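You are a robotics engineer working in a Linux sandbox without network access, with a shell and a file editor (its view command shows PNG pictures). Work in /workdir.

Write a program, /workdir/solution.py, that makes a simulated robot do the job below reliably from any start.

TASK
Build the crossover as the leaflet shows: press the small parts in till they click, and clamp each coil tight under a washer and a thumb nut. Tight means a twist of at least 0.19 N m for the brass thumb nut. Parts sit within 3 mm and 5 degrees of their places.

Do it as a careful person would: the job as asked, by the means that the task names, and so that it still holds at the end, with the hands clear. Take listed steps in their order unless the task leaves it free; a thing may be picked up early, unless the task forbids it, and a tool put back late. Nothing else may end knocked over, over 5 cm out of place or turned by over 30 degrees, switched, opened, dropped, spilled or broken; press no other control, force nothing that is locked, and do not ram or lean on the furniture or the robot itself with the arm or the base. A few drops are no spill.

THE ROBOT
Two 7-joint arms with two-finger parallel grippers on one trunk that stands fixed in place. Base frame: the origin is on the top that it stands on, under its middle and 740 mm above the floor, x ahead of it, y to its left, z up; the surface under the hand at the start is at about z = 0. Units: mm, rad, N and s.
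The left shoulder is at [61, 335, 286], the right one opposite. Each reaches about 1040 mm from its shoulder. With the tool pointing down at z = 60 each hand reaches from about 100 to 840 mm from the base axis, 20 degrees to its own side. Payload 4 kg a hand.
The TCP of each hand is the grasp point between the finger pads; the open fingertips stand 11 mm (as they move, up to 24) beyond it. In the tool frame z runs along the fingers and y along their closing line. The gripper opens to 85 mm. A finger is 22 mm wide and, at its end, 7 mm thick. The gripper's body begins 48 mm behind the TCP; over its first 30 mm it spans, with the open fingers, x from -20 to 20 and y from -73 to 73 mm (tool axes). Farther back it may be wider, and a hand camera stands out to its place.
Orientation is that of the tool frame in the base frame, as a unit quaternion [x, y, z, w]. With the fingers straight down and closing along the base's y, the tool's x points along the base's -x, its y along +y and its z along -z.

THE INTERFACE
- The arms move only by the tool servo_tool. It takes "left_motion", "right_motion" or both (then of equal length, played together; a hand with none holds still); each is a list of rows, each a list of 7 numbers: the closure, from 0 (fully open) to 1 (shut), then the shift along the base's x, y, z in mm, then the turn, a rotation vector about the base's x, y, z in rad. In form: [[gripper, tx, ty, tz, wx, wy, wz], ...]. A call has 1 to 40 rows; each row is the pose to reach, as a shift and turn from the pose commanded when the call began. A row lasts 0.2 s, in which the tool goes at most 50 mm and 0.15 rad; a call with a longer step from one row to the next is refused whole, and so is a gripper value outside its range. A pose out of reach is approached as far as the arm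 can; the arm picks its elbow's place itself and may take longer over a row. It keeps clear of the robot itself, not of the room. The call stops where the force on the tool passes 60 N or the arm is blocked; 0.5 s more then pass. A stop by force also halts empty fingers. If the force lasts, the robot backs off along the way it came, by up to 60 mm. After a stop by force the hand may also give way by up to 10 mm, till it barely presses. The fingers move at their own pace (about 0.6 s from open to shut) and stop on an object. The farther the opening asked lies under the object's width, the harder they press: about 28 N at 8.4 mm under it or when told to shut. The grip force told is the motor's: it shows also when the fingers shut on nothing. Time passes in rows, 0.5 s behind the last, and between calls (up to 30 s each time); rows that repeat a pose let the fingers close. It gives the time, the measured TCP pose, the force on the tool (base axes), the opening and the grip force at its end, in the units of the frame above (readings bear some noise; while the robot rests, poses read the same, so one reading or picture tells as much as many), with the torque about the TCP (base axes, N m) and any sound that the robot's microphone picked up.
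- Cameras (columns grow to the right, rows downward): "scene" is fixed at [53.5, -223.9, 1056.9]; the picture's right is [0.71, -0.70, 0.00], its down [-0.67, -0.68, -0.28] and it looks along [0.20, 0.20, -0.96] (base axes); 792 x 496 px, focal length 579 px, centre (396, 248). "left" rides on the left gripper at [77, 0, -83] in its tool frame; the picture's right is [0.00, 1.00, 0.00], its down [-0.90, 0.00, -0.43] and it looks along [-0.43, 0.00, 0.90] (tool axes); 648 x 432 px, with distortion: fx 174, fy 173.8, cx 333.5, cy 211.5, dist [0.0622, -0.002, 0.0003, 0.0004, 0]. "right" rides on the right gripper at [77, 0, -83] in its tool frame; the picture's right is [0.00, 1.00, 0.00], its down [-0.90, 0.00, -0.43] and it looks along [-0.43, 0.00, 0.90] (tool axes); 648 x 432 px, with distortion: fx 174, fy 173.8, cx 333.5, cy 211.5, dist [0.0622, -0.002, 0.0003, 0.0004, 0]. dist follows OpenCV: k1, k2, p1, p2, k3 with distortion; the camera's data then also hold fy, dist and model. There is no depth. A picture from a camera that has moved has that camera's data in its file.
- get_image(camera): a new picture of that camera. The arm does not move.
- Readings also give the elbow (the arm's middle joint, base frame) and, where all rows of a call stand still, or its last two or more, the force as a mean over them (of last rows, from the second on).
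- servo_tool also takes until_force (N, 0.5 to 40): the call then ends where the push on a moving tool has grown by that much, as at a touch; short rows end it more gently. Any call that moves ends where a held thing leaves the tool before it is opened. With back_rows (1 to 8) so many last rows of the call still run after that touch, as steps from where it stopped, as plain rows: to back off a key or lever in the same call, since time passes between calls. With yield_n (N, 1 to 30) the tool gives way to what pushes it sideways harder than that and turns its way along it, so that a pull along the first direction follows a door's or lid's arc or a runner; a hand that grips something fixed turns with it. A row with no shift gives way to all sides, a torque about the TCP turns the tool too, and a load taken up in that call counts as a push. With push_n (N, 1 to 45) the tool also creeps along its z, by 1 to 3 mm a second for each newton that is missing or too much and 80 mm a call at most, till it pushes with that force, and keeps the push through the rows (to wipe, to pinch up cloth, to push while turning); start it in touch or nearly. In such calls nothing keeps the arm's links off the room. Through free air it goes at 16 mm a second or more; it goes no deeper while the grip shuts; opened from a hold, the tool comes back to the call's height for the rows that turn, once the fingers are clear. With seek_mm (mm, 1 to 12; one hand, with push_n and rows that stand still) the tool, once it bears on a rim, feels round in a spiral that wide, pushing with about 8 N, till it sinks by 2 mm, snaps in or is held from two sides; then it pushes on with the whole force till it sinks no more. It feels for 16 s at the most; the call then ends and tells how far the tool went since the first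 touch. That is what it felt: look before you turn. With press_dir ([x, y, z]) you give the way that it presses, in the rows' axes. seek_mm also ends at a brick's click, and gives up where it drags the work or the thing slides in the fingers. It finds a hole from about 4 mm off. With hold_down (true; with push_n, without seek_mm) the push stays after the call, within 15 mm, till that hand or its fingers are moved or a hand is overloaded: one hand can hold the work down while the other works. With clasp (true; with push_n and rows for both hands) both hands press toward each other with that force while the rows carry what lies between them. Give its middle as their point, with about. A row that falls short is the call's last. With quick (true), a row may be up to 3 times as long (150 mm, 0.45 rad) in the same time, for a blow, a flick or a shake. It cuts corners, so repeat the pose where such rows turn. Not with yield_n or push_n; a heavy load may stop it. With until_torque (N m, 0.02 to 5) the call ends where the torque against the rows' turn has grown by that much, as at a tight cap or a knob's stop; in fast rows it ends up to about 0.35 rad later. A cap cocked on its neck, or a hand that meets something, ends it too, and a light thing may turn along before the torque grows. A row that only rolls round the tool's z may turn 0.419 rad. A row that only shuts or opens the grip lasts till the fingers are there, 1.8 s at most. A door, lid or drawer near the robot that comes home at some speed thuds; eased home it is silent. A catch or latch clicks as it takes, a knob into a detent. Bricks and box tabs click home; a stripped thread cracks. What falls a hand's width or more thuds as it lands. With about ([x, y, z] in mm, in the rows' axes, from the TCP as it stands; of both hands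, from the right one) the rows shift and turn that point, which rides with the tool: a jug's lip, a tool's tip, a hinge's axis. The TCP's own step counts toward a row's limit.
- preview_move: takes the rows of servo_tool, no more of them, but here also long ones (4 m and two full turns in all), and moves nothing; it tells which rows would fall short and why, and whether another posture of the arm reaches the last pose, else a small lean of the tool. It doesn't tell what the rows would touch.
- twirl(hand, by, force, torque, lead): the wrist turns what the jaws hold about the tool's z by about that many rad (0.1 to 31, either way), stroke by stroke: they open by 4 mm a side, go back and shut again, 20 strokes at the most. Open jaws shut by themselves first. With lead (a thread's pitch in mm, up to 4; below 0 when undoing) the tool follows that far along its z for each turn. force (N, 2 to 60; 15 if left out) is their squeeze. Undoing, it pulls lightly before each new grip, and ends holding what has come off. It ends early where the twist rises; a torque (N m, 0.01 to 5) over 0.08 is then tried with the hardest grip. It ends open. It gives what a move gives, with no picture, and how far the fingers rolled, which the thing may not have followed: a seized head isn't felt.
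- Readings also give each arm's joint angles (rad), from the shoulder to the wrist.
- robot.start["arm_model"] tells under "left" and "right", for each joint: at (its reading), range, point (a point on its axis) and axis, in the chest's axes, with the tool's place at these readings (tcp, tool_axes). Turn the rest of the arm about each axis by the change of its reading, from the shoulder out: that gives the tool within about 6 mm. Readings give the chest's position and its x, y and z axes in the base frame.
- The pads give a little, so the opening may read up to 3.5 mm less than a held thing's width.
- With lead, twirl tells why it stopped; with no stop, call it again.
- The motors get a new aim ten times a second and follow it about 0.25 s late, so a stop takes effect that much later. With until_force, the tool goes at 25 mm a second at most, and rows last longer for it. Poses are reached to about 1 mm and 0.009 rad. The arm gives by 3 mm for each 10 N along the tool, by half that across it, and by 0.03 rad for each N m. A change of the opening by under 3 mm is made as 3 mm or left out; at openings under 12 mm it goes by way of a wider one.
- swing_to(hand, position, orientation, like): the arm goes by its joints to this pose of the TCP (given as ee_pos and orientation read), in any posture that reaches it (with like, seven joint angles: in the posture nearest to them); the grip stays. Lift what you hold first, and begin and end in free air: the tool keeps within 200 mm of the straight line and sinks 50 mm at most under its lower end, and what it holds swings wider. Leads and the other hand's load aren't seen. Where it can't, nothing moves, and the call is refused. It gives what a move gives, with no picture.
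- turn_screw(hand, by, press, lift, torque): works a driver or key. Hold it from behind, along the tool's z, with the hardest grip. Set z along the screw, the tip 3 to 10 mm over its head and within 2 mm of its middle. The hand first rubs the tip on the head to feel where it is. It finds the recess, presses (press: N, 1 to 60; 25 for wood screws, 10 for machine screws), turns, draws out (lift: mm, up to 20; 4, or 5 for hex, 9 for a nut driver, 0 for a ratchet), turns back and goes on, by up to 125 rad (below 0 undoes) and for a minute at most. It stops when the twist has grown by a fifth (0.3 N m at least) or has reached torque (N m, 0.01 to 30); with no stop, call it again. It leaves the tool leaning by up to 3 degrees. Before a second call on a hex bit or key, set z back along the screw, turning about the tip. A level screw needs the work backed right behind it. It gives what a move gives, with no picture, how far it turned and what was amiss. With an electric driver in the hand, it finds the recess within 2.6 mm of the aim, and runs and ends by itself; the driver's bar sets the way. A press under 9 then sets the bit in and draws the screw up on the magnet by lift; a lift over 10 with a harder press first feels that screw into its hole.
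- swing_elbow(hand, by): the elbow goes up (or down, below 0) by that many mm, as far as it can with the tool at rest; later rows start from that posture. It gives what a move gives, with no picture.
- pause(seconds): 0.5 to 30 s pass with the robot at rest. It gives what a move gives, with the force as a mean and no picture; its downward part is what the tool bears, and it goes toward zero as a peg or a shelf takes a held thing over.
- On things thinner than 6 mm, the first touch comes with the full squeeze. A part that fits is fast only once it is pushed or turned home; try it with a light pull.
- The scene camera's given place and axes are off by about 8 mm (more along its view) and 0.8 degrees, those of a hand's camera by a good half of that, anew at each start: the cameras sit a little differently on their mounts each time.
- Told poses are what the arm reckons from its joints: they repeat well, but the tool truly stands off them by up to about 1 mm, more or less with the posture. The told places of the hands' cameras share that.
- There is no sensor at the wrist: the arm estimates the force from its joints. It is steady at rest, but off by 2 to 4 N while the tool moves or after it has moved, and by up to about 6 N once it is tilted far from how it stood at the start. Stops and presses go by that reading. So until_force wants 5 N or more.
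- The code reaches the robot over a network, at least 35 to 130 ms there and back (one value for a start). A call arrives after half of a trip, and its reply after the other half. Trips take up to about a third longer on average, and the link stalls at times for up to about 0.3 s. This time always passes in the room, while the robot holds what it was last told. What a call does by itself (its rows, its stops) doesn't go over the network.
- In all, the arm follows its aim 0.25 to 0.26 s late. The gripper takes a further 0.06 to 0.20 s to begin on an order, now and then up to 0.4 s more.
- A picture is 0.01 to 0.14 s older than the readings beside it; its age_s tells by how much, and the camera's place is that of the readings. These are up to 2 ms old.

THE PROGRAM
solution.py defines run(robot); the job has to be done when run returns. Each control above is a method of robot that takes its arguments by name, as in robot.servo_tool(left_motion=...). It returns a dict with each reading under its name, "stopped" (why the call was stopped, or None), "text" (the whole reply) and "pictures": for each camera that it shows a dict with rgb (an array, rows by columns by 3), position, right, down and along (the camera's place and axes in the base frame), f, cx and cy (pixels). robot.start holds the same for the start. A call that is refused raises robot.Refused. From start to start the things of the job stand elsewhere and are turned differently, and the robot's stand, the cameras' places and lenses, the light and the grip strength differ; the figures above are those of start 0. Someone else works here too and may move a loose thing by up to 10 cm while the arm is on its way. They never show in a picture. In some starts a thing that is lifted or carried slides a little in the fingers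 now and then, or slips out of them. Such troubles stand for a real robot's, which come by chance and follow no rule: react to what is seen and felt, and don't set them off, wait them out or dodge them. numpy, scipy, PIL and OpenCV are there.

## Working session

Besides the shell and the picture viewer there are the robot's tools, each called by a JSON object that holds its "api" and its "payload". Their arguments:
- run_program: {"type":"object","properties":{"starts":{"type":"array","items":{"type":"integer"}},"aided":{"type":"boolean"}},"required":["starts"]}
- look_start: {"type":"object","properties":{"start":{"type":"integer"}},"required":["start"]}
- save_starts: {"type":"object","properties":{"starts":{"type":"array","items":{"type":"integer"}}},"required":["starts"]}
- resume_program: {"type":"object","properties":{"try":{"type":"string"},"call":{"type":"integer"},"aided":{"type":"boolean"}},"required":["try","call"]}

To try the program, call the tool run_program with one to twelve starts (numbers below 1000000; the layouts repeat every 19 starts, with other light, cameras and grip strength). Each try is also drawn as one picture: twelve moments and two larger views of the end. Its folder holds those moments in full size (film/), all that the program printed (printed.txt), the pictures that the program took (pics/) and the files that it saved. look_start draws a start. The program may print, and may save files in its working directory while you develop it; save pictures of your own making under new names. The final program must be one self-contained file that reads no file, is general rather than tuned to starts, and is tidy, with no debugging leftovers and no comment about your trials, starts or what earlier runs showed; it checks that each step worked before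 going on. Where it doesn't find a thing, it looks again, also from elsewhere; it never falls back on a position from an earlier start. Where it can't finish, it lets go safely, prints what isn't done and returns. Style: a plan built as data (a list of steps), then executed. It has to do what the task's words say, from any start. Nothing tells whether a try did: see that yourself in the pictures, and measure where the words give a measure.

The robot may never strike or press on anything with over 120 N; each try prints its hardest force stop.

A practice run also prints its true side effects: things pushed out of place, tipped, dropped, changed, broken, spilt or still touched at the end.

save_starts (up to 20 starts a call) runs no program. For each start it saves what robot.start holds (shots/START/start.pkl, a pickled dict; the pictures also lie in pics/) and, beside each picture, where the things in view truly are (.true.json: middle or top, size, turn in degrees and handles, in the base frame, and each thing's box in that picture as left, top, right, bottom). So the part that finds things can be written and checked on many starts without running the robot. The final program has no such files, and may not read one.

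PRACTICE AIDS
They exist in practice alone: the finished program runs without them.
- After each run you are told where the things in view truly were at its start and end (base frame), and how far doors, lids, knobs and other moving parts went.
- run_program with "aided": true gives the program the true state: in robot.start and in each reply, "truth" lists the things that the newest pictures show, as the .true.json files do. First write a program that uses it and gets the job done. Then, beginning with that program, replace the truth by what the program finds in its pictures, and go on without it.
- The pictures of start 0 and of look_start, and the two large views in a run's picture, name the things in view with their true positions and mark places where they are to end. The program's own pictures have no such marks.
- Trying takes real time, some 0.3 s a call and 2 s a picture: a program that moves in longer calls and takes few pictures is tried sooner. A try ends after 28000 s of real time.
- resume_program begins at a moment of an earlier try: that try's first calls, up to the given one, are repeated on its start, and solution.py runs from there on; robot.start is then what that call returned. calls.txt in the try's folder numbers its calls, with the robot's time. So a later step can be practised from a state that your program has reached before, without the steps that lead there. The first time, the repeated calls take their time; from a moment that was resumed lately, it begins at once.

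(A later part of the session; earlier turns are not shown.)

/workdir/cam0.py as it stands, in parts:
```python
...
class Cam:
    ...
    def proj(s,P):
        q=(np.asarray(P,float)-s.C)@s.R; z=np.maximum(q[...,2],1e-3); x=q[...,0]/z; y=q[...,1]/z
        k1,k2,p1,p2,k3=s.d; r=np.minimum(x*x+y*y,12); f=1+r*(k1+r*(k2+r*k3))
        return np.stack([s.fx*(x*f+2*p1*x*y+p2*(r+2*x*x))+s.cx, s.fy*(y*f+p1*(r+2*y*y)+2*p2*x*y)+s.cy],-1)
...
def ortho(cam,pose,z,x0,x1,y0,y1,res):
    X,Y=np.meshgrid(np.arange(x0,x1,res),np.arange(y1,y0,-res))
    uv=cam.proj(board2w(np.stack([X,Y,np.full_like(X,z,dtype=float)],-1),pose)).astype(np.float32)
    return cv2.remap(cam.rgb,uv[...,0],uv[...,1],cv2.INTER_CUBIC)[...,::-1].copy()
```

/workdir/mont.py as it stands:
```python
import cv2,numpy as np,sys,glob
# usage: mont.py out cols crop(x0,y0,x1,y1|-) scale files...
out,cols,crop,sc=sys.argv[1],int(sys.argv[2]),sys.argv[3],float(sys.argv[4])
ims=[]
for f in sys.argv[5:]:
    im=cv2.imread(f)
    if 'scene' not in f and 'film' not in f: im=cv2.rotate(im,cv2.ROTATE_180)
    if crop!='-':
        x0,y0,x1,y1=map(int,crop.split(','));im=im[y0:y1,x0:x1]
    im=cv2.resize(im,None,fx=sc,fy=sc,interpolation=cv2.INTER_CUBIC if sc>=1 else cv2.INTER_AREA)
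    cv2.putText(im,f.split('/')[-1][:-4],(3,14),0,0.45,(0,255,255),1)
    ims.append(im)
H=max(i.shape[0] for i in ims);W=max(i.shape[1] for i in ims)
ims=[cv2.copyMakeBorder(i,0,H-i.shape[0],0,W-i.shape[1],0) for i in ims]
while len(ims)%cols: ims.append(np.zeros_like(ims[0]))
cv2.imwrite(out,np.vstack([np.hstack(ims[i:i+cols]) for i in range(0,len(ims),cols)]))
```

{"api": "run_program", "payload": {"starts": [0], "aided": true}}

```text
start 0: the program ran to its end; ended at 160 s after 146 calls; force stops 0; side effects: horn spine tipped; horn chamber tipped; horn deflector tipped; horn end1 tipped; horn end1 was pushed out of place; horn chamber was pushed out of place; picture: runs/005_start0/film.png
truly, at the start (base frame, mm): large copper coil middle [207.0, 44.0, 13.0], turned 41.0 degrees; nylon clamp washer middle [429.0, 192.0, 4.0], turned -27.0 degrees; small copper coil middle [531.0, 335.0, 10.0], turned 8.0 degrees; nylon clamp washer middle [197.0, 178.0, 4.0], turned -165.0 degrees; brass thumb nut middle [485.0, 184.0, 8.0], turned 79.0 degrees; brass thumb nut middle [311.0, 302.0, 8.0], turned 37.0 degrees; red capacitor middle [482.0, -258.0, 25.0], turned -42.0 degrees; yellow capacitor middle [265.0, -360.0, 10.0], turned -149.0 degrees; blue capacitor middle [543.0, -306.0, 8.0], turned -144.0 degrees; cartridge fuse middle [226.0, -199.0, 6.0], turned -132.0 degrees; ceramic resistor middle [410.0, -376.0, 7.0], turned -151.0 degrees; ceramic resistor middle [131.0, -104.0, 7.0], turned -11.0 degrees; terminal plug middle [241.0, -134.0, 8.0], turned -97.0 degrees; terminal plug middle [416.0, -154.0, 8.0], turned 99.0 degrees; leaflet middle [640.0, 27.0, 133.0], turned -89.0 degrees; crossover board middle [390.0, 20.0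, 27.0], turned -90.0 degrees
truly, at the end (base frame, mm): large copper coil middle [207.0, 44.0, 13.0], turned 41.0 degrees; nylon clamp washer middle [429.0, 192.0, 4.0], turned -27.0 degrees; small copper coil middle [531.0, 335.0, 10.0], turned 8.0 degrees; nylon clamp washer middle [197.0, 178.0, 4.0], turned -165.0 degrees; brass thumb nut middle [485.0, 184.0, 8.0], turned 79.0 degrees; brass thumb nut middle [311.0, 302.0, 8.0], turned 37.0 degrees; red capacitor middle [482.0, -258.0, 25.0], turned -42.0 degrees; yellow capacitor middle [259.0, -346.0, 10.0], turned -150.0 degrees; blue capacitor middle [361.0, 21.0, 24.0], turned -90.0 degrees; cartridge fuse middle [226.0, -199.0, 6.0], turned -132.0 degrees; ceramic resistor middle [409.0, -376.0, 7.0], turned -151.0 degrees; ceramic resistor middle [131.0, -104.0, 7.0], turned -11.0 degrees; terminal plug middle [241.0, -134.0, 8.0], turned -97.0 degrees; terminal plug middle [416.0, -154.0, 8.0], turned 99.0 degrees; crossover board middle [390.0, 20.0, 27.0], turned -90.0 degrees; leaflet middle [640.0, 27.0, 133.0], turned -89.0 degrees
6, 125.1] F [-1.4, -1.1, -1.0] w 0.0 22.4 {'stops so far': 1}
  dn 105.9  [445.5, 85.4, 123.9] F [-0.9, -0.1, -1.9] w 0.0 22.5 {'stops so far': 1}
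  dn 106.7  [445.7, 85.5, 121.7] F [-1.4, 2.0, 0.0] w 0.0 22.7 {'stops so far': 1}
  dn 107.5  [445.4, 85.7, 118.9] F [-2.5, -1.0, -0.2] w 0.0 22.3 {'stops so far': 1}
  dn 108.3  [445.6, 85.6, 118.3] F [0.3, 0.1, 0.0] w 0.0 23.2 {'stops so far': 1}
  dn 109.1  [445.8, 85.7, 116.0] F [0.5, 1.2, -1.1] w 0.0 22.4 {'stops so far': 1}
  dn 109.9  [445.5, 85.6, 113.4] F [-0.6, 0.0, -1.8] w 0.0 22.6 {'stops so far': 1}
  dn 110.8  [444.9, 84.9, 111.4] F [-1.4, 1.7, -1.4] w 0.0 23.0 {'stops so far': 1}
  dn 111.6  [445.1, 85.0, 109.3] F [-1.6, 0.0, -2.7] w 0.0 22.3 {'stops so far': 1}
open 112.9  [445.6, 85.4, 109.4] F [-2.0, -0.4, -0.5] w 34.0 0.1 {'stops so far': 1}
   truth ('red capacitor', [482.0, -258.0, 25.0], -42.0, 0)
press 121.8  [445.5, 85.2, 109.2] F [-2.5, 0.8, -1.3] w 0.0 21.5 {'stops so far': 1}
press 124.4  [445.6, 85.4, 104.7] F [-0.5, -0.9, -2.1] w 0.0 22.8 {'stops so far': 1}
   truth ('red capacitor', [482.0, -258.0, 25.0], -42.0, 0)
== fuse
closed 133.8  [229.8, -196.1, 51.3] F [0.4, 0.9, -1.1] w 0.0 22.4 {'stops so far': 1}
lift 135.1  [229.2, -196.1, 141.0] F [-1.0, 1.5, -2.3] w 0.0 22.6 {'stops so far': 1}
hover 138.7  [330.2, -57.5, 82.9] F [0.5, 1.1, -1.1] w 0.0 22.5 {'stops so far': 1}
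  dn 139.6  [330.0, -57.8, 80.8] F [-0.4, -1.0, -1.4] w 0.0 22.7 {'stops so far': 1}
  dn 140.4  [330.4, -57.6, 78.7] F [0.1, 0.6, -1.8] w 0.0 22.5 {'stops so far': 1}
  dn 141.2  [330.2, -57.6, 76.5] F [-0.3, 1.8, -1.2] w 0.0 22.2 {'stops so far': 1}
  dn 142.0  [330.3, -57.4, 74.7] F [0.2, 0.8, -0.4] w 0.0 22.8 {'stops so far': 1}
  dn 142.8  [330.5, -57.3, 73.3] F [-0.7, -0.2, -0.7] w 0.0 23.2 {'stops so far': 1}
  dn 143.6  [330.4, -57.5, 71.0] F [1.0, 1.8, -0.2] w 0.0 23.3 {'stops so far': 1}
  dn 144.4  [330.3, -57.4, 69.0] F [0.1, 0.3, -0.3] w 0.0 23.0 {'stops so far': 1}
  dn 145.2  [330.3, -57.6, 66.7] F [-0.9, 1.1, -2.1] w 0.0 22.9 {'stops so far': 1}
  dn 146.1  [330.0, -57.6, 64.7] F [-1.3, 0.5, -1.7] w 0.0 22.8 {'stops so far': 1}
open 147.2  [330.1, -57.6, 64.8] F [-1.2, 0.5, -1.8] w 20.0 0.1 {'stops so far': 1}
   truth ('cartridge fuse', [226.0, -199.0, 6.0], -132.0, 0)
press 156.1  [330.5, -57.8, 64.5] F [-0.2, 0.6, -0.8] w 0.0 22.3 {'stops so far': 1}
press 158.7  [330.4, -57.8, 60.4] F [0.6, 1.1, 0.3] w 0.0 22.5 {'stops so far': 1}
   truth ('cartridge fuse', [226.0, -199.0, 6.0], -132.0, 0)
```

```bash
cd /workdir; head -42 runs/005_start0/printed.txt | cut -c1-220; f=($(ls runs/005_start0/pics/*right.png | grep -v 000_)); python3 mont.py v/a.png 3 - 0.8 ${f[@]:0:9}
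```

```text
None 5.1 stopped in row 15 (right hand): the arm was blocked; the commanded pos [340.2, -208.5, 267.2] F [-0.5, -3.1, -1.1] w 85.1 0.0 {'the right upper arm leant on something, up to 36 N': '', 'stops so far': 1}
== blue
closed 26.1  [542.7, -306.1, 30.0] F [-0.6, 1.1, -0.7] w 16.1 27.7 {'stops so far': 1}
lift 27.4  [542.6, -305.6, 120.3] F [-1.1, -0.9, -1.0] w 16.1 27.4 {'stops so far': 1}
hover 32.2  [361.0, 20.0, 61.3] F [-0.8, 0.2, -1.4] w 16.1 27.9 {'stops so far': 1}
  dn 33.1  [361.1, 20.0, 59.1] F [0.4, 0.8, -0.2] w 16.1 28.0 {'stops so far': 1}
  dn 33.9  [361.2, 20.2, 57.1] F [-0.9, 1.4, -1.8] w 16.1 27.8 {'stops so far': 1}
  dn 34.7  [360.9, 20.4, 55.1] F [-1.8, 0.0, -0.5] w 16.1 27.8 {'stops so far': 1}
  dn 35.5  [361.2, 20.3, 53.7] F [-1.9, 1.5, -2.0] w 16.1 27.5 {'stops so far': 1}
  dn 36.4  [361.1, 20.6, 52.6] F [-2.9, 1.4, 2.8] w 16.1 27.9 {'stops so far': 1}
  dn 37.2  [361.1, 20.5, 51.6] F [-2.1, 1.3, 4.8] w 16.1 27.6 {'stops so far': 1}
  dn 38.0  [361.1, 20.4, 51.1] F [-1.8, 1.7, 6.7] w 16.1 27.9 {'stops so far': 1}
  dn 38.8  [361.0, 20.5, 49.1] F [-1.4, 1.2, 6.6] w 16.1 27.9 {'stops so far': 1}
  dn 39.6  [361.0, 20.5, 48.9] F [-2.3, -1.7, 10.9] w 16.1 28.2 {'stops so far': 1}
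open 41.2  [361.0, 20.4, 48.7] F [-1.3, -0.4, -0.2] w 23.9 0.1 {'stops so far': 1}
   truth ('blue capacitor', [361.0, 21.0, 27.0], -90.0, 0)
press 49.4 stopped in row 27 (right hand): the force on the tool changed by as mu [361.7, 19.9, 55.2] F [0.8, -0.3, 0.3] w 0.0 23.0 {'heard': 'snap', 'stops so far': 1}
press 52.0  [361.6, 19.9, 55.0] F [0.8, -0.9, 9.4] w 0.0 17.9 {'stops so far': 1}
   truth ('blue capacitor', [361.0, 21.0, 24.0], -90.0, 3)
== yellow
closed 64.1  [269.5, -360.8, 67.2] F [-0.8, 0.5, -0.6] w 0.0 22.5 {'stops so far': 1}
lift 65.5  [268.7, -361.1, 156.9] F [-2.2, 0.7, -1.6] w 0.0 22.5 {'stops so far': 1}
hover 69.2  [402.2, 23.2, 98.1] F [0.3, -0.3, 0.5] w 0.0 23.1 {'stops so far': 1}
  dn 70.1  [401.9, 23.2, 96.4] F [0.9, 0.0, -1.2] w 0.0 22.9 {'stops so far': 1}
  dn 70.9  [401.9, 23.3, 94.4] F [-1.2, 0.7, -0.1] w 0.0 22.6 {'stops so far': 1}
  dn 71.7  [402.0, 22.9, 92.3] F [-1.1, 0.4, -0.6] w 0.0 22.1 {'stops so far': 1}
  dn 72.5  [401.9, 23.1, 90.0] F [-0.8, 0.5, -2.6] w 0.0 22.5 {'stops so far': 1}
  dn 73.3  [402.0, 22.9, 88.3] F [0.2, -1.5, -0.2] w 0.0 23.4 {'stops so far': 1}
  dn 74.1  [401.8, 23.0, 85.7] F [-1.4, -0.3, -1.3] w 0.0 23.0 {'stops so far': 1}
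  dn 74.9  [401.8, 22.8, 84.8] F [-0.7, 1.0, -0.6] w 0.0 22.2 {'stops so far': 1}
  dn 75.7  [401.8, 23.1, 82.2] F [-0.4, 0.9, -2.2] w 0.0 22.9 {'stops so far': 1}
  dn 76.5  [402.0, 23.1, 80.6] F [-0.1, 2.4, -2.1] w 0.0 22.3 {'stops so far': 1}
open 77.8  [402.0, 23.2, 80.5] F [-0.2, 2.4, -2.0] w 28.1 0.0 {'stops so far': 1}
   truth ('yellow capacitor', [259.0, -346.0, 10.0], -150.0, 78)
press 86.7  [401.9, 23.1, 80.5] F [-2.6, 1.4, -1.9] w 0.0 22.0 {'stops so far': 1}
press 89.3  [401.9, 23.1, 75.8] F [0.0, -0.5, -0.9] w 0.0 22.8 {'stops so far': 1}
   truth ('yellow capacitor', [259.0, -346.0, 10.0], -150.0, 78)
== red
closed 97.4  [413.1, -43.2, 127.0] F [-1.5, -0.3, 0.0] w 0.0 22.1 {'stops so far': 1}
lift 98.7  [410.8, -43.7, 187.1] F [-2.1, -0.5, -0.4] w 0.0 22.6 {'right hand out of reach, approached as far as the arm can': 'row 3 (row 3: joint 6, 7 at its end (1 is at the shoulder); short by 30.0 mm and 0.0 rad)', 
hover 104.2  [445.4, 85.1, 127.6] F [0.1, -0.4, -1.7] w 0.0 22.8 {'right hand out of reach, approached as far as the arm can': 'row 1 (row 1: joint 7 at its end (1 is at the shoulder); short by 27.0 mm and 0.017 rad)', '
  dn 105.1  [445.7, 85.6, 125.1] F [-1.4, -1.1, -1.0] w 0.0 22.4 {'stops so far': 1}
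```

View /workdir/v/a.png

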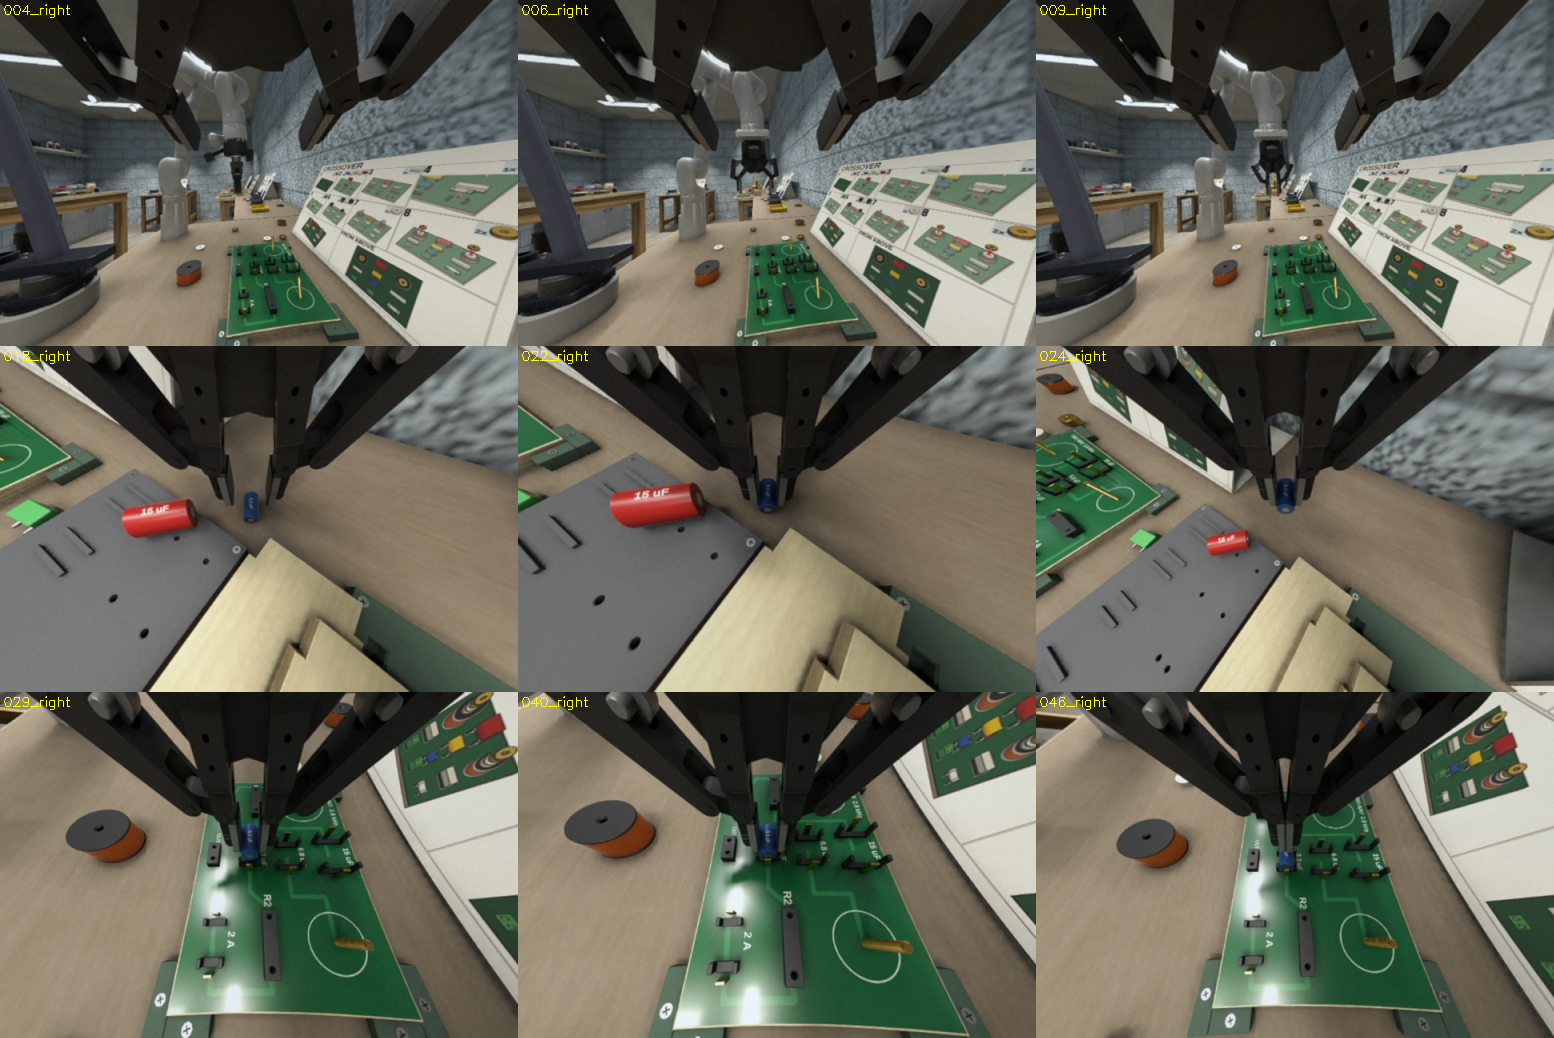

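```bash
cd /workdir; cat > t4.py <<'EOF'
import numpy as np,pickle
from scipy.spatial.transform import Rotation as Rot
np.set_printoptions(precision=2,suppress=True,linewidth=200)
S=pickle.load(open('shots/0/start.pkl','rb'))
def rod(a,t):
    K=np.array([[0,-a[2],a[1]],[a[2],0,-a[0]],[-a[1],a[0],0]]);return np.eye(3)+np.sin(t)*K+(1-np.cos(t))*K@K
class K:
    def __init__(s,h):
        m=S['arm_model'][h];c=np.array(S['chest position'])
        s.at=np.array(m['at']);s.P=np.array(m['point'])+c;s.A=np.array(m['axis']);s.A/=np.linalg.norm(s.A,axis=1)[:,None];s.t=np.array(m['tcp'])+c;s.R=np.array(m['tool_axes']).T
    def fk(s,q):
        R=np.eye(3);t=np.zeros(3);P=[];A=[]
        for i in range(7):
            P.append(R@s.P[i]+t);A.append(R@s.A[i]);r=rod(s.A[i],q[i]-s.at[i]);t=t+R@(s.P[i]-r@s.P[i]);R=R@r
        return R@s.t+t,R@s.R,np.array(P),np.array(A)
    def step(s,q,p,R,W=np.ones(7)):
        for i in range(3):
            t,r,P,A=s.fk(q);J=np.vstack([np.cross(A,t-P).T/1000,A.T])*W
            q=q+W*(np.linalg.pinv(J)@np.r_[(p-t)/1000,Rot.from_matrix(R@r.T).as_rotvec()])
        return q
    def line(s,q,p,R,W=np.ones(7)):
        t,r,_,_=s.fk(q);w=Rot.from_matrix(R@r.T).as_rotvec()
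        for f in np.linspace(0,1,21)[1:]: q=s.step(q,t+(p-t)*f,Rot.from_rotvec(w*f).as_matrix()@r,W)
        return q
if __name__=='__main__':
  for run,h in (('004','left'),('005','right')):
    L=[l[3] for l in pickle.load(open(f'runs/{run}_start0/log.pkl','rb'))]
    k=K(h);prev=None
    for d in L[:17]:
        q=np.array(d[h+'_joint angles']);p=np.array(d[h+'_ee_pos']);R=Rot.from_quat(d[h+'_orientation']).as_matrix()
        t,r,P,_=k.fk(q)
        print(q,'fk err',t-p,'elb',P[3], '' if prev is None else k.line(prev,p,R)-q);prev=q
  print(K('left').fk(np.zeros(7))[2],K('right').fk(np.zeros(7))[2],K('left').fk(np.zeros(7))[:2])
EOF
python3 t4.py
```

```text
[ 0.43  0.66 -0.44  1.68  0.35  0.88  2.13] fk err [ 0.72  0.69 -0.08] elb [296.1  228.84 618.84] 
[ 0.33  0.69 -0.42  1.8   0.4   0.74  2.19] fk err [-0.    0.5  -0.46] elb [314.21 248.89 610.92] [ 0.   -0.    0.01 -0.   -0.01  0.    0.01]
[ 0.54  0.79 -0.39  1.56  0.37  0.86  2.08] fk err [-0.35  0.6  -0.3 ] elb [319.25 182.39 582.23] [-0.01  0.   -0.01 -0.    0.01  0.   -0.01]
[ 0.4   0.79 -0.41  1.58  0.38  0.85  2.19] fk err [ 0.1  -0.09 -0.14] elb [335.72 220.1  583.79] [ 0.   -0.    0.01 -0.   -0.01  0.    0.01]
[1.38 0.62 0.47 2.15 0.81 0.22 1.34] fk err [ 0.22  0.25 -0.49] elb [114.36  87.65 625.1 ] [-0.08 -0.02 -0.11 -0.    0.17  0.05 -0.16]
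[ 1.57  0.72  0.77  2.39  0.87 -0.12  1.27] fk err [ 0.01  0.19 -0.32] elb [ 68.3   50.45 599.81] [-0.   -0.   -0.01 -0.   -0.02  0.01  0.02]
[1.37 0.71 0.29 2.01 0.71 0.35 1.32] fk err [-0.69  0.61 -1.05] elb [120.35  62.21 604.29] [-0.01 -0.   -0.01 -0.    0.01  0.01 -0.01]
[ 0.33  0.84 -0.49  1.43  0.1   1.24  2.36] fk err [ 0.18  0.35 -0.1 ] elb [356.34 234.58 568.63] [ 0.01 -0.    0.02 -0.   -0.02  0.    0.01]
[ 0.46  0.74 -0.56  1.67  0.48  0.88  2.72] fk err [-0.32 -0.06 -0.08] elb [314.9  209.8  598.01] [-0.01  0.   -0.01  0.    0.01  0.   -0.01]
[ 0.17  1.04 -1.21  1.67  1.03  1.21  3.06] fk err [-0.08  0.19  0.08] elb [415.67 277.72 504.44] [ 0.18 -0.24  0.46  0.01 -0.38 -0.27  0.28]
[-0.38  1.16 -1.29  2.14  1.44  0.53  3.  ] fk err [-0.5  -0.43 -0.12] elb [413.2  479.99 458.84] [-0. -0. -0. -0.  0.  0.  0.]
[-0.32  1.57 -1.75  2.08  1.55  1.22  3.06] fk err [ 0.13 -0.41  0.18] elb [455.18 475.21 293.89] [-0.01 -0.42  0.41  0.   -0.24 -0.55  0.12]
[-0.29  1.68 -1.87  2.08  1.6   1.38  3.07] fk err [-0.05 -0.36  0.21] elb [457.91 461.44 244.13] [-0.03 -0.12  0.12 -0.   -0.05 -0.16  0.  ]
[ 0.05  1.36 -1.72  1.75  1.34  1.68  2.31] fk err [ 0.16 -0.25  0.07] elb [469.82 320.79 381.45] [ 0.    0.   -0.01  0.    0.    0.01 -0.  ]
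[-0.07  1.24 -1.55  1.86  1.26  1.45  0.57] fk err [ 0.21  0.57 -0.  ] elb [453.87 370.28 428.68] [ 0.   -0.01  0.01 -0.   -0.01 -0.01  0.  ]
[-0.06  1.17 -1.47  1.85  1.2   1.38  0.01] fk err [ 0.1   0.08 -0.  ] elb [443.82 363.63 455.21] [ 0.    0.   -0.01 -0.    0.    0.01 -0.  ]
[-0.29  1.4  -1.65  2.44  1.41  1.49  0.99] fk err [ 0.05  0.03 -0.13] elb [452.62 461.48 362.14] [-0.01 -0.07  0.06 -0.   -0.   -0.09  0.02]
[-0.8   2.   -2.72  2.27  1.08  1.57  3.07] fk err [-0.26  0.26 -0.7 ] elb [ 314.77 -616.13  111.3 ] 
[-0.8   2.   -2.72  2.27  1.08  1.57  3.07] fk err [-0.35  0.46 -0.59] elb [ 315.01 -616.38  112.07] [-0.  0. -0. -0. -0.  0.  0.]
[-0.8   2.   -2.72  2.27  1.08  1.57  3.07] fk err [-0.35  0.46 -0.59] elb [ 315.01 -616.38  112.07] [-0.  0. -0. -0. -0.  0.  0.]
[-0.62  1.48 -1.65  1.68  1.47  1.64  2.69] fk err [-0.47  0.45 -0.42] elb [ 394.33 -581.36  331.32] [ 0.07  0.25 -0.33  0.    0.23  0.35 -0.01]
[-0.62  1.5  -1.62  1.7   1.5   1.6   2.69] fk err [-0.17  0.68 -0.47] elb [ 394.24 -583.1   321.28] [-0.    0.01 -0.01  0.    0.01  0.01 -0.  ]
[-0.61  1.37 -1.73  1.63  1.36  1.72  2.72] fk err [-0.21 -0.1  -0.67] elb [ 389.11 -575.81  376.9 ] [-0.   -0.01  0.01  0.   -0.   -0.01  0.  ]
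[ 0.17  1.42 -1.63  1.75  1.42  1.61  2.79] fk err [0.28 0.47 0.13] elb [ 471.27 -271.84  354.25] [ 0.    0.01 -0.01  0.    0.01  0.01 -0.  ]
[ 0.17  1.44 -1.61  1.76  1.44  1.59  2.78] fk err [ 0.31  0.23 -0.58] elb [ 472.33 -271.93  347.61] [-0.    0.   -0.01  0.    0.    0.01 -0.  ]
[ 0.17  1.39 -1.63  1.75  1.39  1.6   2.79] fk err [ 0.57  0.11 -0.4 ] elb [ 469.15 -273.47  367.09] [ 0.    0.01 -0.01  0.    0.01  0.01 -0.  ]
[-1.01  1.21 -1.81  2.53  1.17  1.41  2.16] fk err [0.23 0.77 0.22] elb [ 255.87 -669.43  438.73] [ 0.04  0.11 -0.09  0.   -0.01  0.14 -0.07]
[-1.04  0.98 -1.5   2.53  1.24  1.06  2.3 ] fk err [-0.46  0.36 -0.36] elb [ 225.1  -634.66  524.19] [ 0.04  0.28 -0.24 -0.    0.    0.35 -0.15]
[-1.25  0.85 -1.85  2.39  0.86  1.23  2.57] fk err [-0.06  0.02 -0.36] elb [ 145.76 -630.62  567.25] [ 0.    0.01 -0.01 -0.    0.    0.01 -0.  ]
[ 0.15  1.14 -1.36  1.62  1.14  1.36  3.04] fk err [-0.14  0.27 -0.26] elb [ 436.72 -284.06  467.71] [ 0.   -0.01  0.01 -0.   -0.01 -0.01  0.01]
[ 0.15  1.16 -1.33  1.64  1.17  1.33  3.02] fk err [ 0.08  0.02 -0.13] elb [ 440.22 -281.84  459.68] [-0.  0. -0.  0.  0.  0. -0.]
[ 0.15  1.11 -1.37  1.61  1.11  1.37  3.05] fk err [-0.52  0.94  0.14] elb [ 432.33 -285.14  476.77] [-0.    0.   -0.01  0.    0.    0.   -0.  ]
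[ 0.1   1.57 -2.06  1.7   1.52  2.05  3.06] fk err [-0.48  0.85 -0.44] elb [ 480.03 -301.08  289.87] [-0.11 -0.49  0.61 -0.   -0.41 -0.65  0.19]
[ 0.08  1.58 -2.05  1.74  1.52  2.05  3.05] fk err [ 0.43 -0.11 -0.38] elb [ 480.59 -310.69  288.22] [ 0.    0.   -0.01  0.    0.    0.01 -0.  ]
[[  60.    330.3   157.3 ]
 [  59.94  335.71  285.6 ]
 [  59.96  342.08  496.02]
 [  60.07  335.68  706.4 ]
 [  60.05  329.3   914.83]
 [  60.06  329.11 1020.78]
 [  60.12  328.87 1188.18]] [[  60.   -329.7   157.3 ]
 [  59.99 -335.09  285.6 ]
 [  59.99 -341.44  496.05]
 [  59.98 -335.06  706.34]
 [  59.94 -328.67  914.77]
 [  59.89 -328.52 1020.67]
 [  59.84 -328.26 1188.17]] (array([  60.21,  328.8 , 1330.28]), array([[-1., -0., -0.],
       [ 0., -1., -0.],
       [-0., -0.,  1.]]))
```

View /workdir/runs/005_start0/film.png

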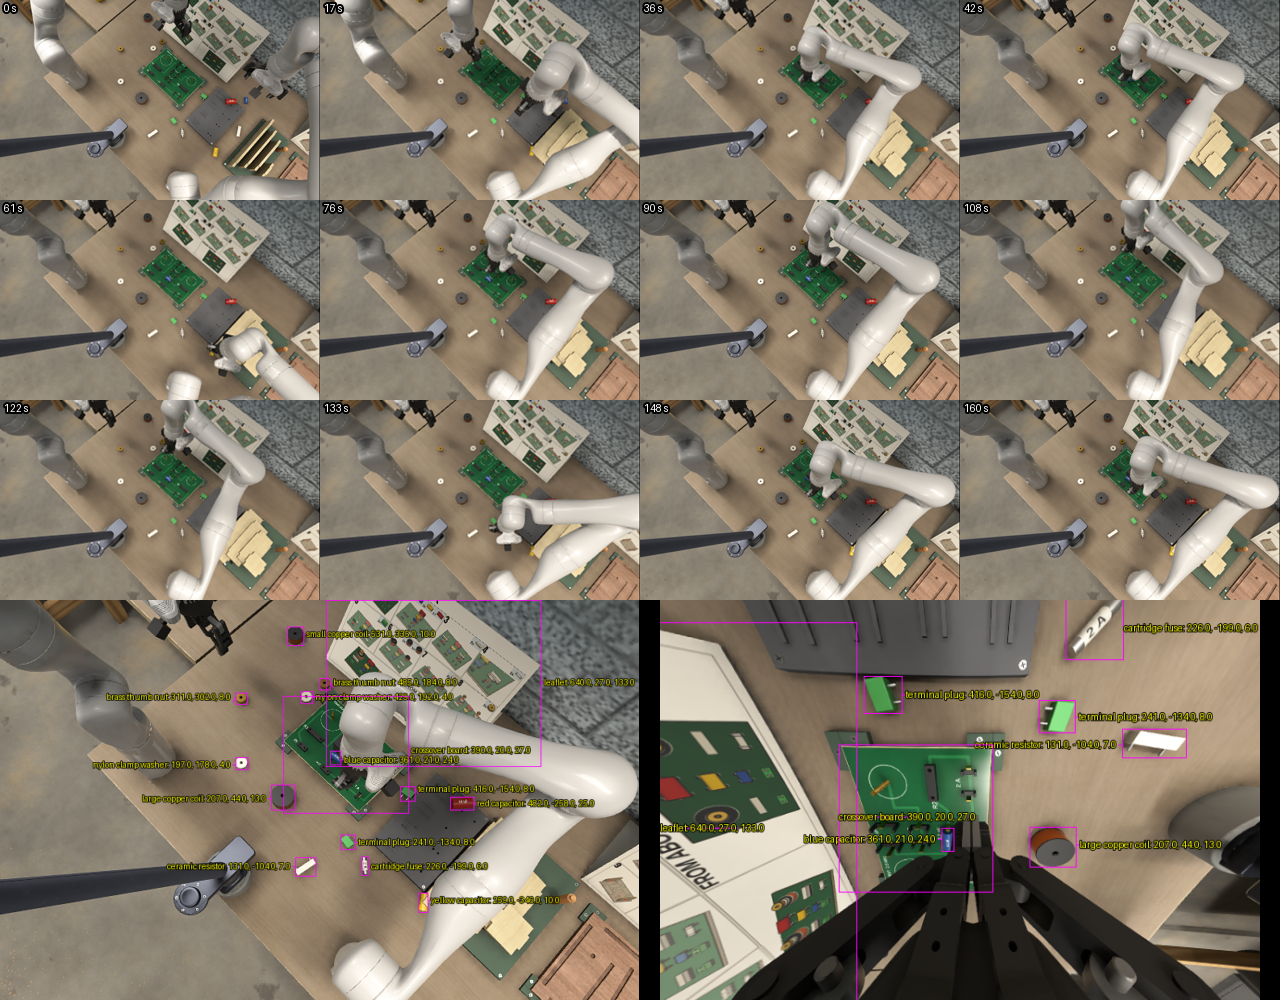

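```bash
cd /workdir; cat > t5.py <<'EOF'
from cam0 import *
import json
from scipy.optimize import least_squares
def things(s):
    seen={}
    for c in ('scene','left','right'):
        for t in json.load(open(f'shots/{s}/pics/000_{c}.true.json'))['things']: seen.setdefault((t['name'],tuple(t['centre'])),t)
    return list(seen.values())
def bpose(s):
    for t in things(s):
        if t['name']=='crossover board': return (*t['centre'][:2],np.radians(t['yaw']))
    for t in things(s):
        if t['name']=='spine board':
            a=np.radians(t['yaw']-90); return (t['centre'][0]-456*np.cos(a),t['centre'][1]-456*np.sin(a),a)
def scam(s):
    p=pickle.load(open(f'shots/{s}/start.pkl','rb'))['pictures']['scene']
    T=[t for t in json.load(open(f'shots/{s}/pics/000_scene.true.json'))['things'] if t['size'][0]<60]
    P=np.array([t['centre'] for t in T]);U=np.array([[(t['box'][0]+t['box'][2])/2,(t['box'][1]+t['box'][3])/2] for t in T])-.5
    r=least_squares(lambda x:np.r_[(Cam(p,x).proj(P)-U).ravel()/.5,x/np.array([8,8,15,.015,.015,.015])],np.zeros(6),loss='soft_l1')
    return Cam(p,r.x)
if __name__=='__main__':
    cams={s:scam(s) for s in range(19)}; poses={s:bpose(s) for s in range(19)}
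    pickle.dump((cams,poses),open('scams.pkl','wb'))
    print({s:np.round(poses[s],2).tolist() for s in poses})
    def grid(im,x0,y1,res,step):
        H,W=im.shape[:2]
        for x in range(int(np.ceil(x0/step))*step,int(x0+W*res),step):
            cv2.putText(im,str(x),(int((x-x0)/res)-10,12),0,0.4,(0,255,255),1)
            for y in range(int(np.ceil((y1-H*res)/step))*step,y1,step):
                cv2.circle(im,(int((x-x0)/res),int((y1-y)/res)),1,(0,0,255),-1)
                cv2.putText(im,str(y),(0,int((y1-y)/res)+4),0,0.4,(0,255,255),1)
        return im
    S=[]
    for s in range(19):
        im=ortho(cams[s],poses[s],10,-600,950,-520,480,1).astype(float); im[im.sum(2)==0]=np.nan; S.append(im)
    cv2.imwrite('v/a.png',grid(np.nan_to_num(np.nanmedian(S,0)).astype(np.uint8),-600,480,1,50))
    ims=[grid(ortho(cams[s],poses[s],106,380,700,-200,200,.7),380,200,.7,50) for s in (9,13,1)]
    cv2.imwrite('v/b.png',np.hstack(ims))
EOF
python3 t5.py 2>/dev/null; grep -o '{"name": "\(spine\|end\) board[^}]*}' shots/5/pics/*.true.json | head -3
```

```text
shots/5/pics/000_left.true.json:{"name": "spine board", "centre": [390.0, -436.0, 50.0], "size": [266.0, 9.0, 87.0], "yaw": 0.0, "tilt": 0, "foot_top_z": [6.0, 93.0], "box": [-25, 161, 23, 226]}
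shots/5/pics/000_left.true.json:{"name": "end board", "centre": [390.0, -472.0, 50.0], "size": [206.0, 9.0, 87.0], "yaw": 0.0, "tilt": 0, "foot_top_z": [6.0, 93.0]}
shots/5/pics/000_right.true.json:{"name": "spine board", "centre": [390.0, -436.0, 50.0], "size": [266.0, 9.0, 87.0], "yaw": 0.0, "tilt": 0, "foot_top_z": [6.0, 93.0], "box": [233, -14, 289, 193]}
```

View /workdir/v/a.png

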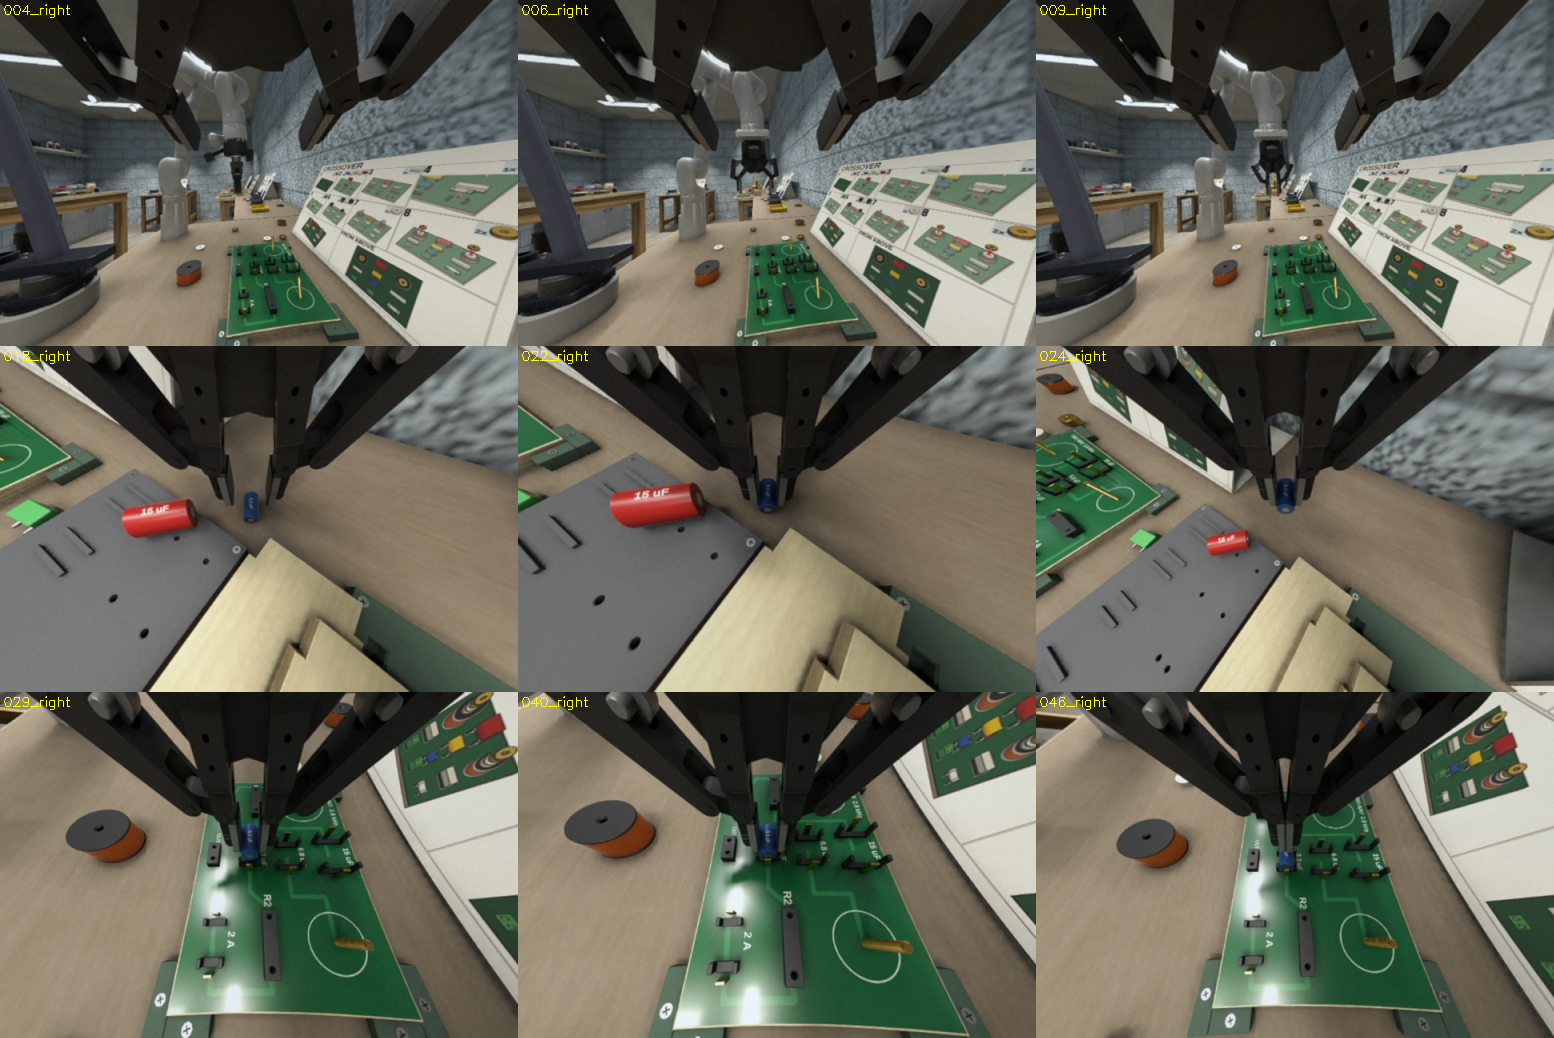

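View /workdir/v/b.png

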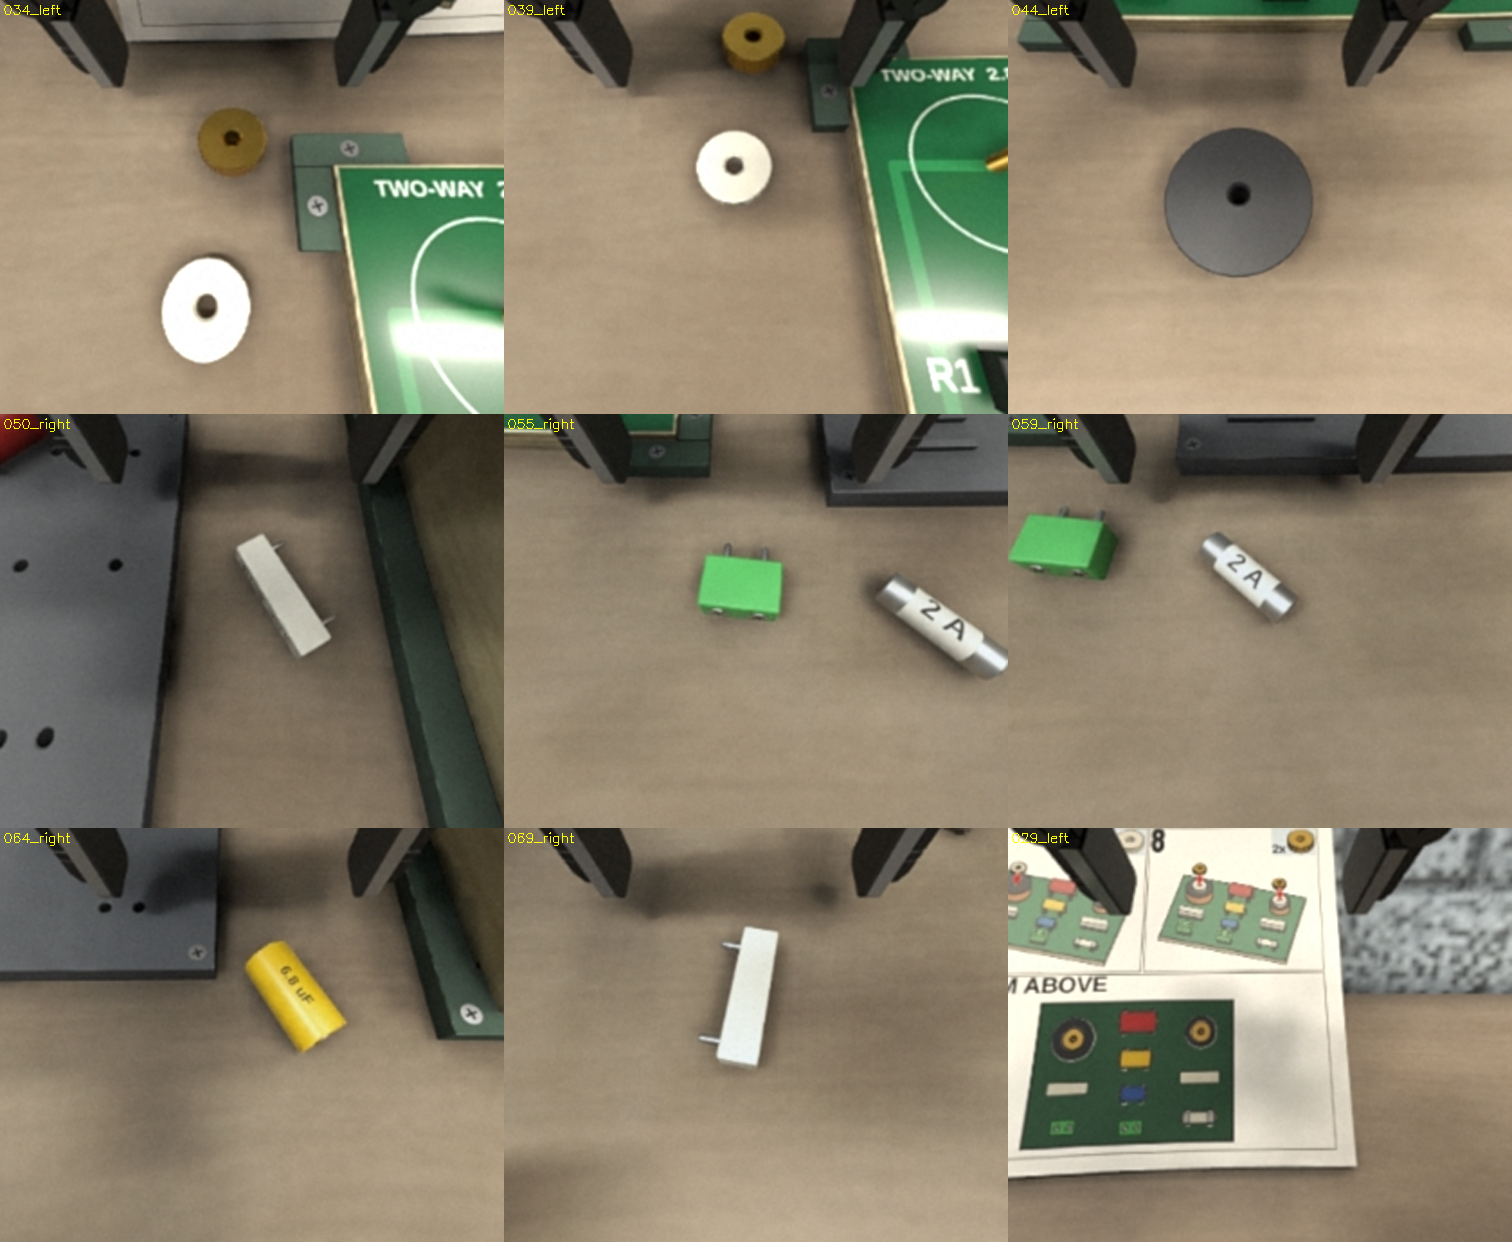

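```bash
cd /workdir; sed -i "s/T=\[t for t in json.load(open(f'shots\/{s}\/pics\/000_scene.true.json'))\['things'\] if t\['size'\]\[0\]<60\]/T=[t for t in json.load(open(f'shots\/{s}\/pics\/000_scene.true.json'))['things'] if t['size'][0]<60 and 'box' in t]/" t5.py; python3 -W ignore t5.py 2>&1 | tail -5; ls -la v/a.png
```

```text
{0: [390.0, 20.0, -1.57], 1: [390.0, 20.0, -1.57], 2: [390.0, 120.0, -1.57], 3: [340.0, 70.0, -1.57], 4: [390.0, 20.0, -1.57], 5: [390.0, 20.0, -1.57], 6: [390.0, 20.0, -1.57], 7: [390.0, 20.0, -1.57], 8: [340.0, 20.0, -1.57], 9: [340.0, 70.0, -1.57], 10: [340.0, -30.0, -1.57], 11: [340.0, 70.0, -1.57], 12: [261.56, 7.44, -0.79], 13: [340.0, 20.0, -1.57], 14: [390.0, 120.0, -1.57], 15: [390.0, 70.0, -1.57], 16: [340.0, -30.0, -1.57], 17: [340.0, 70.0, -1.57], 18: [390.0, 20.0, -1.57]}
-rw-r--r-- 1 agent agent 2053572 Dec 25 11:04 v/a.png
```

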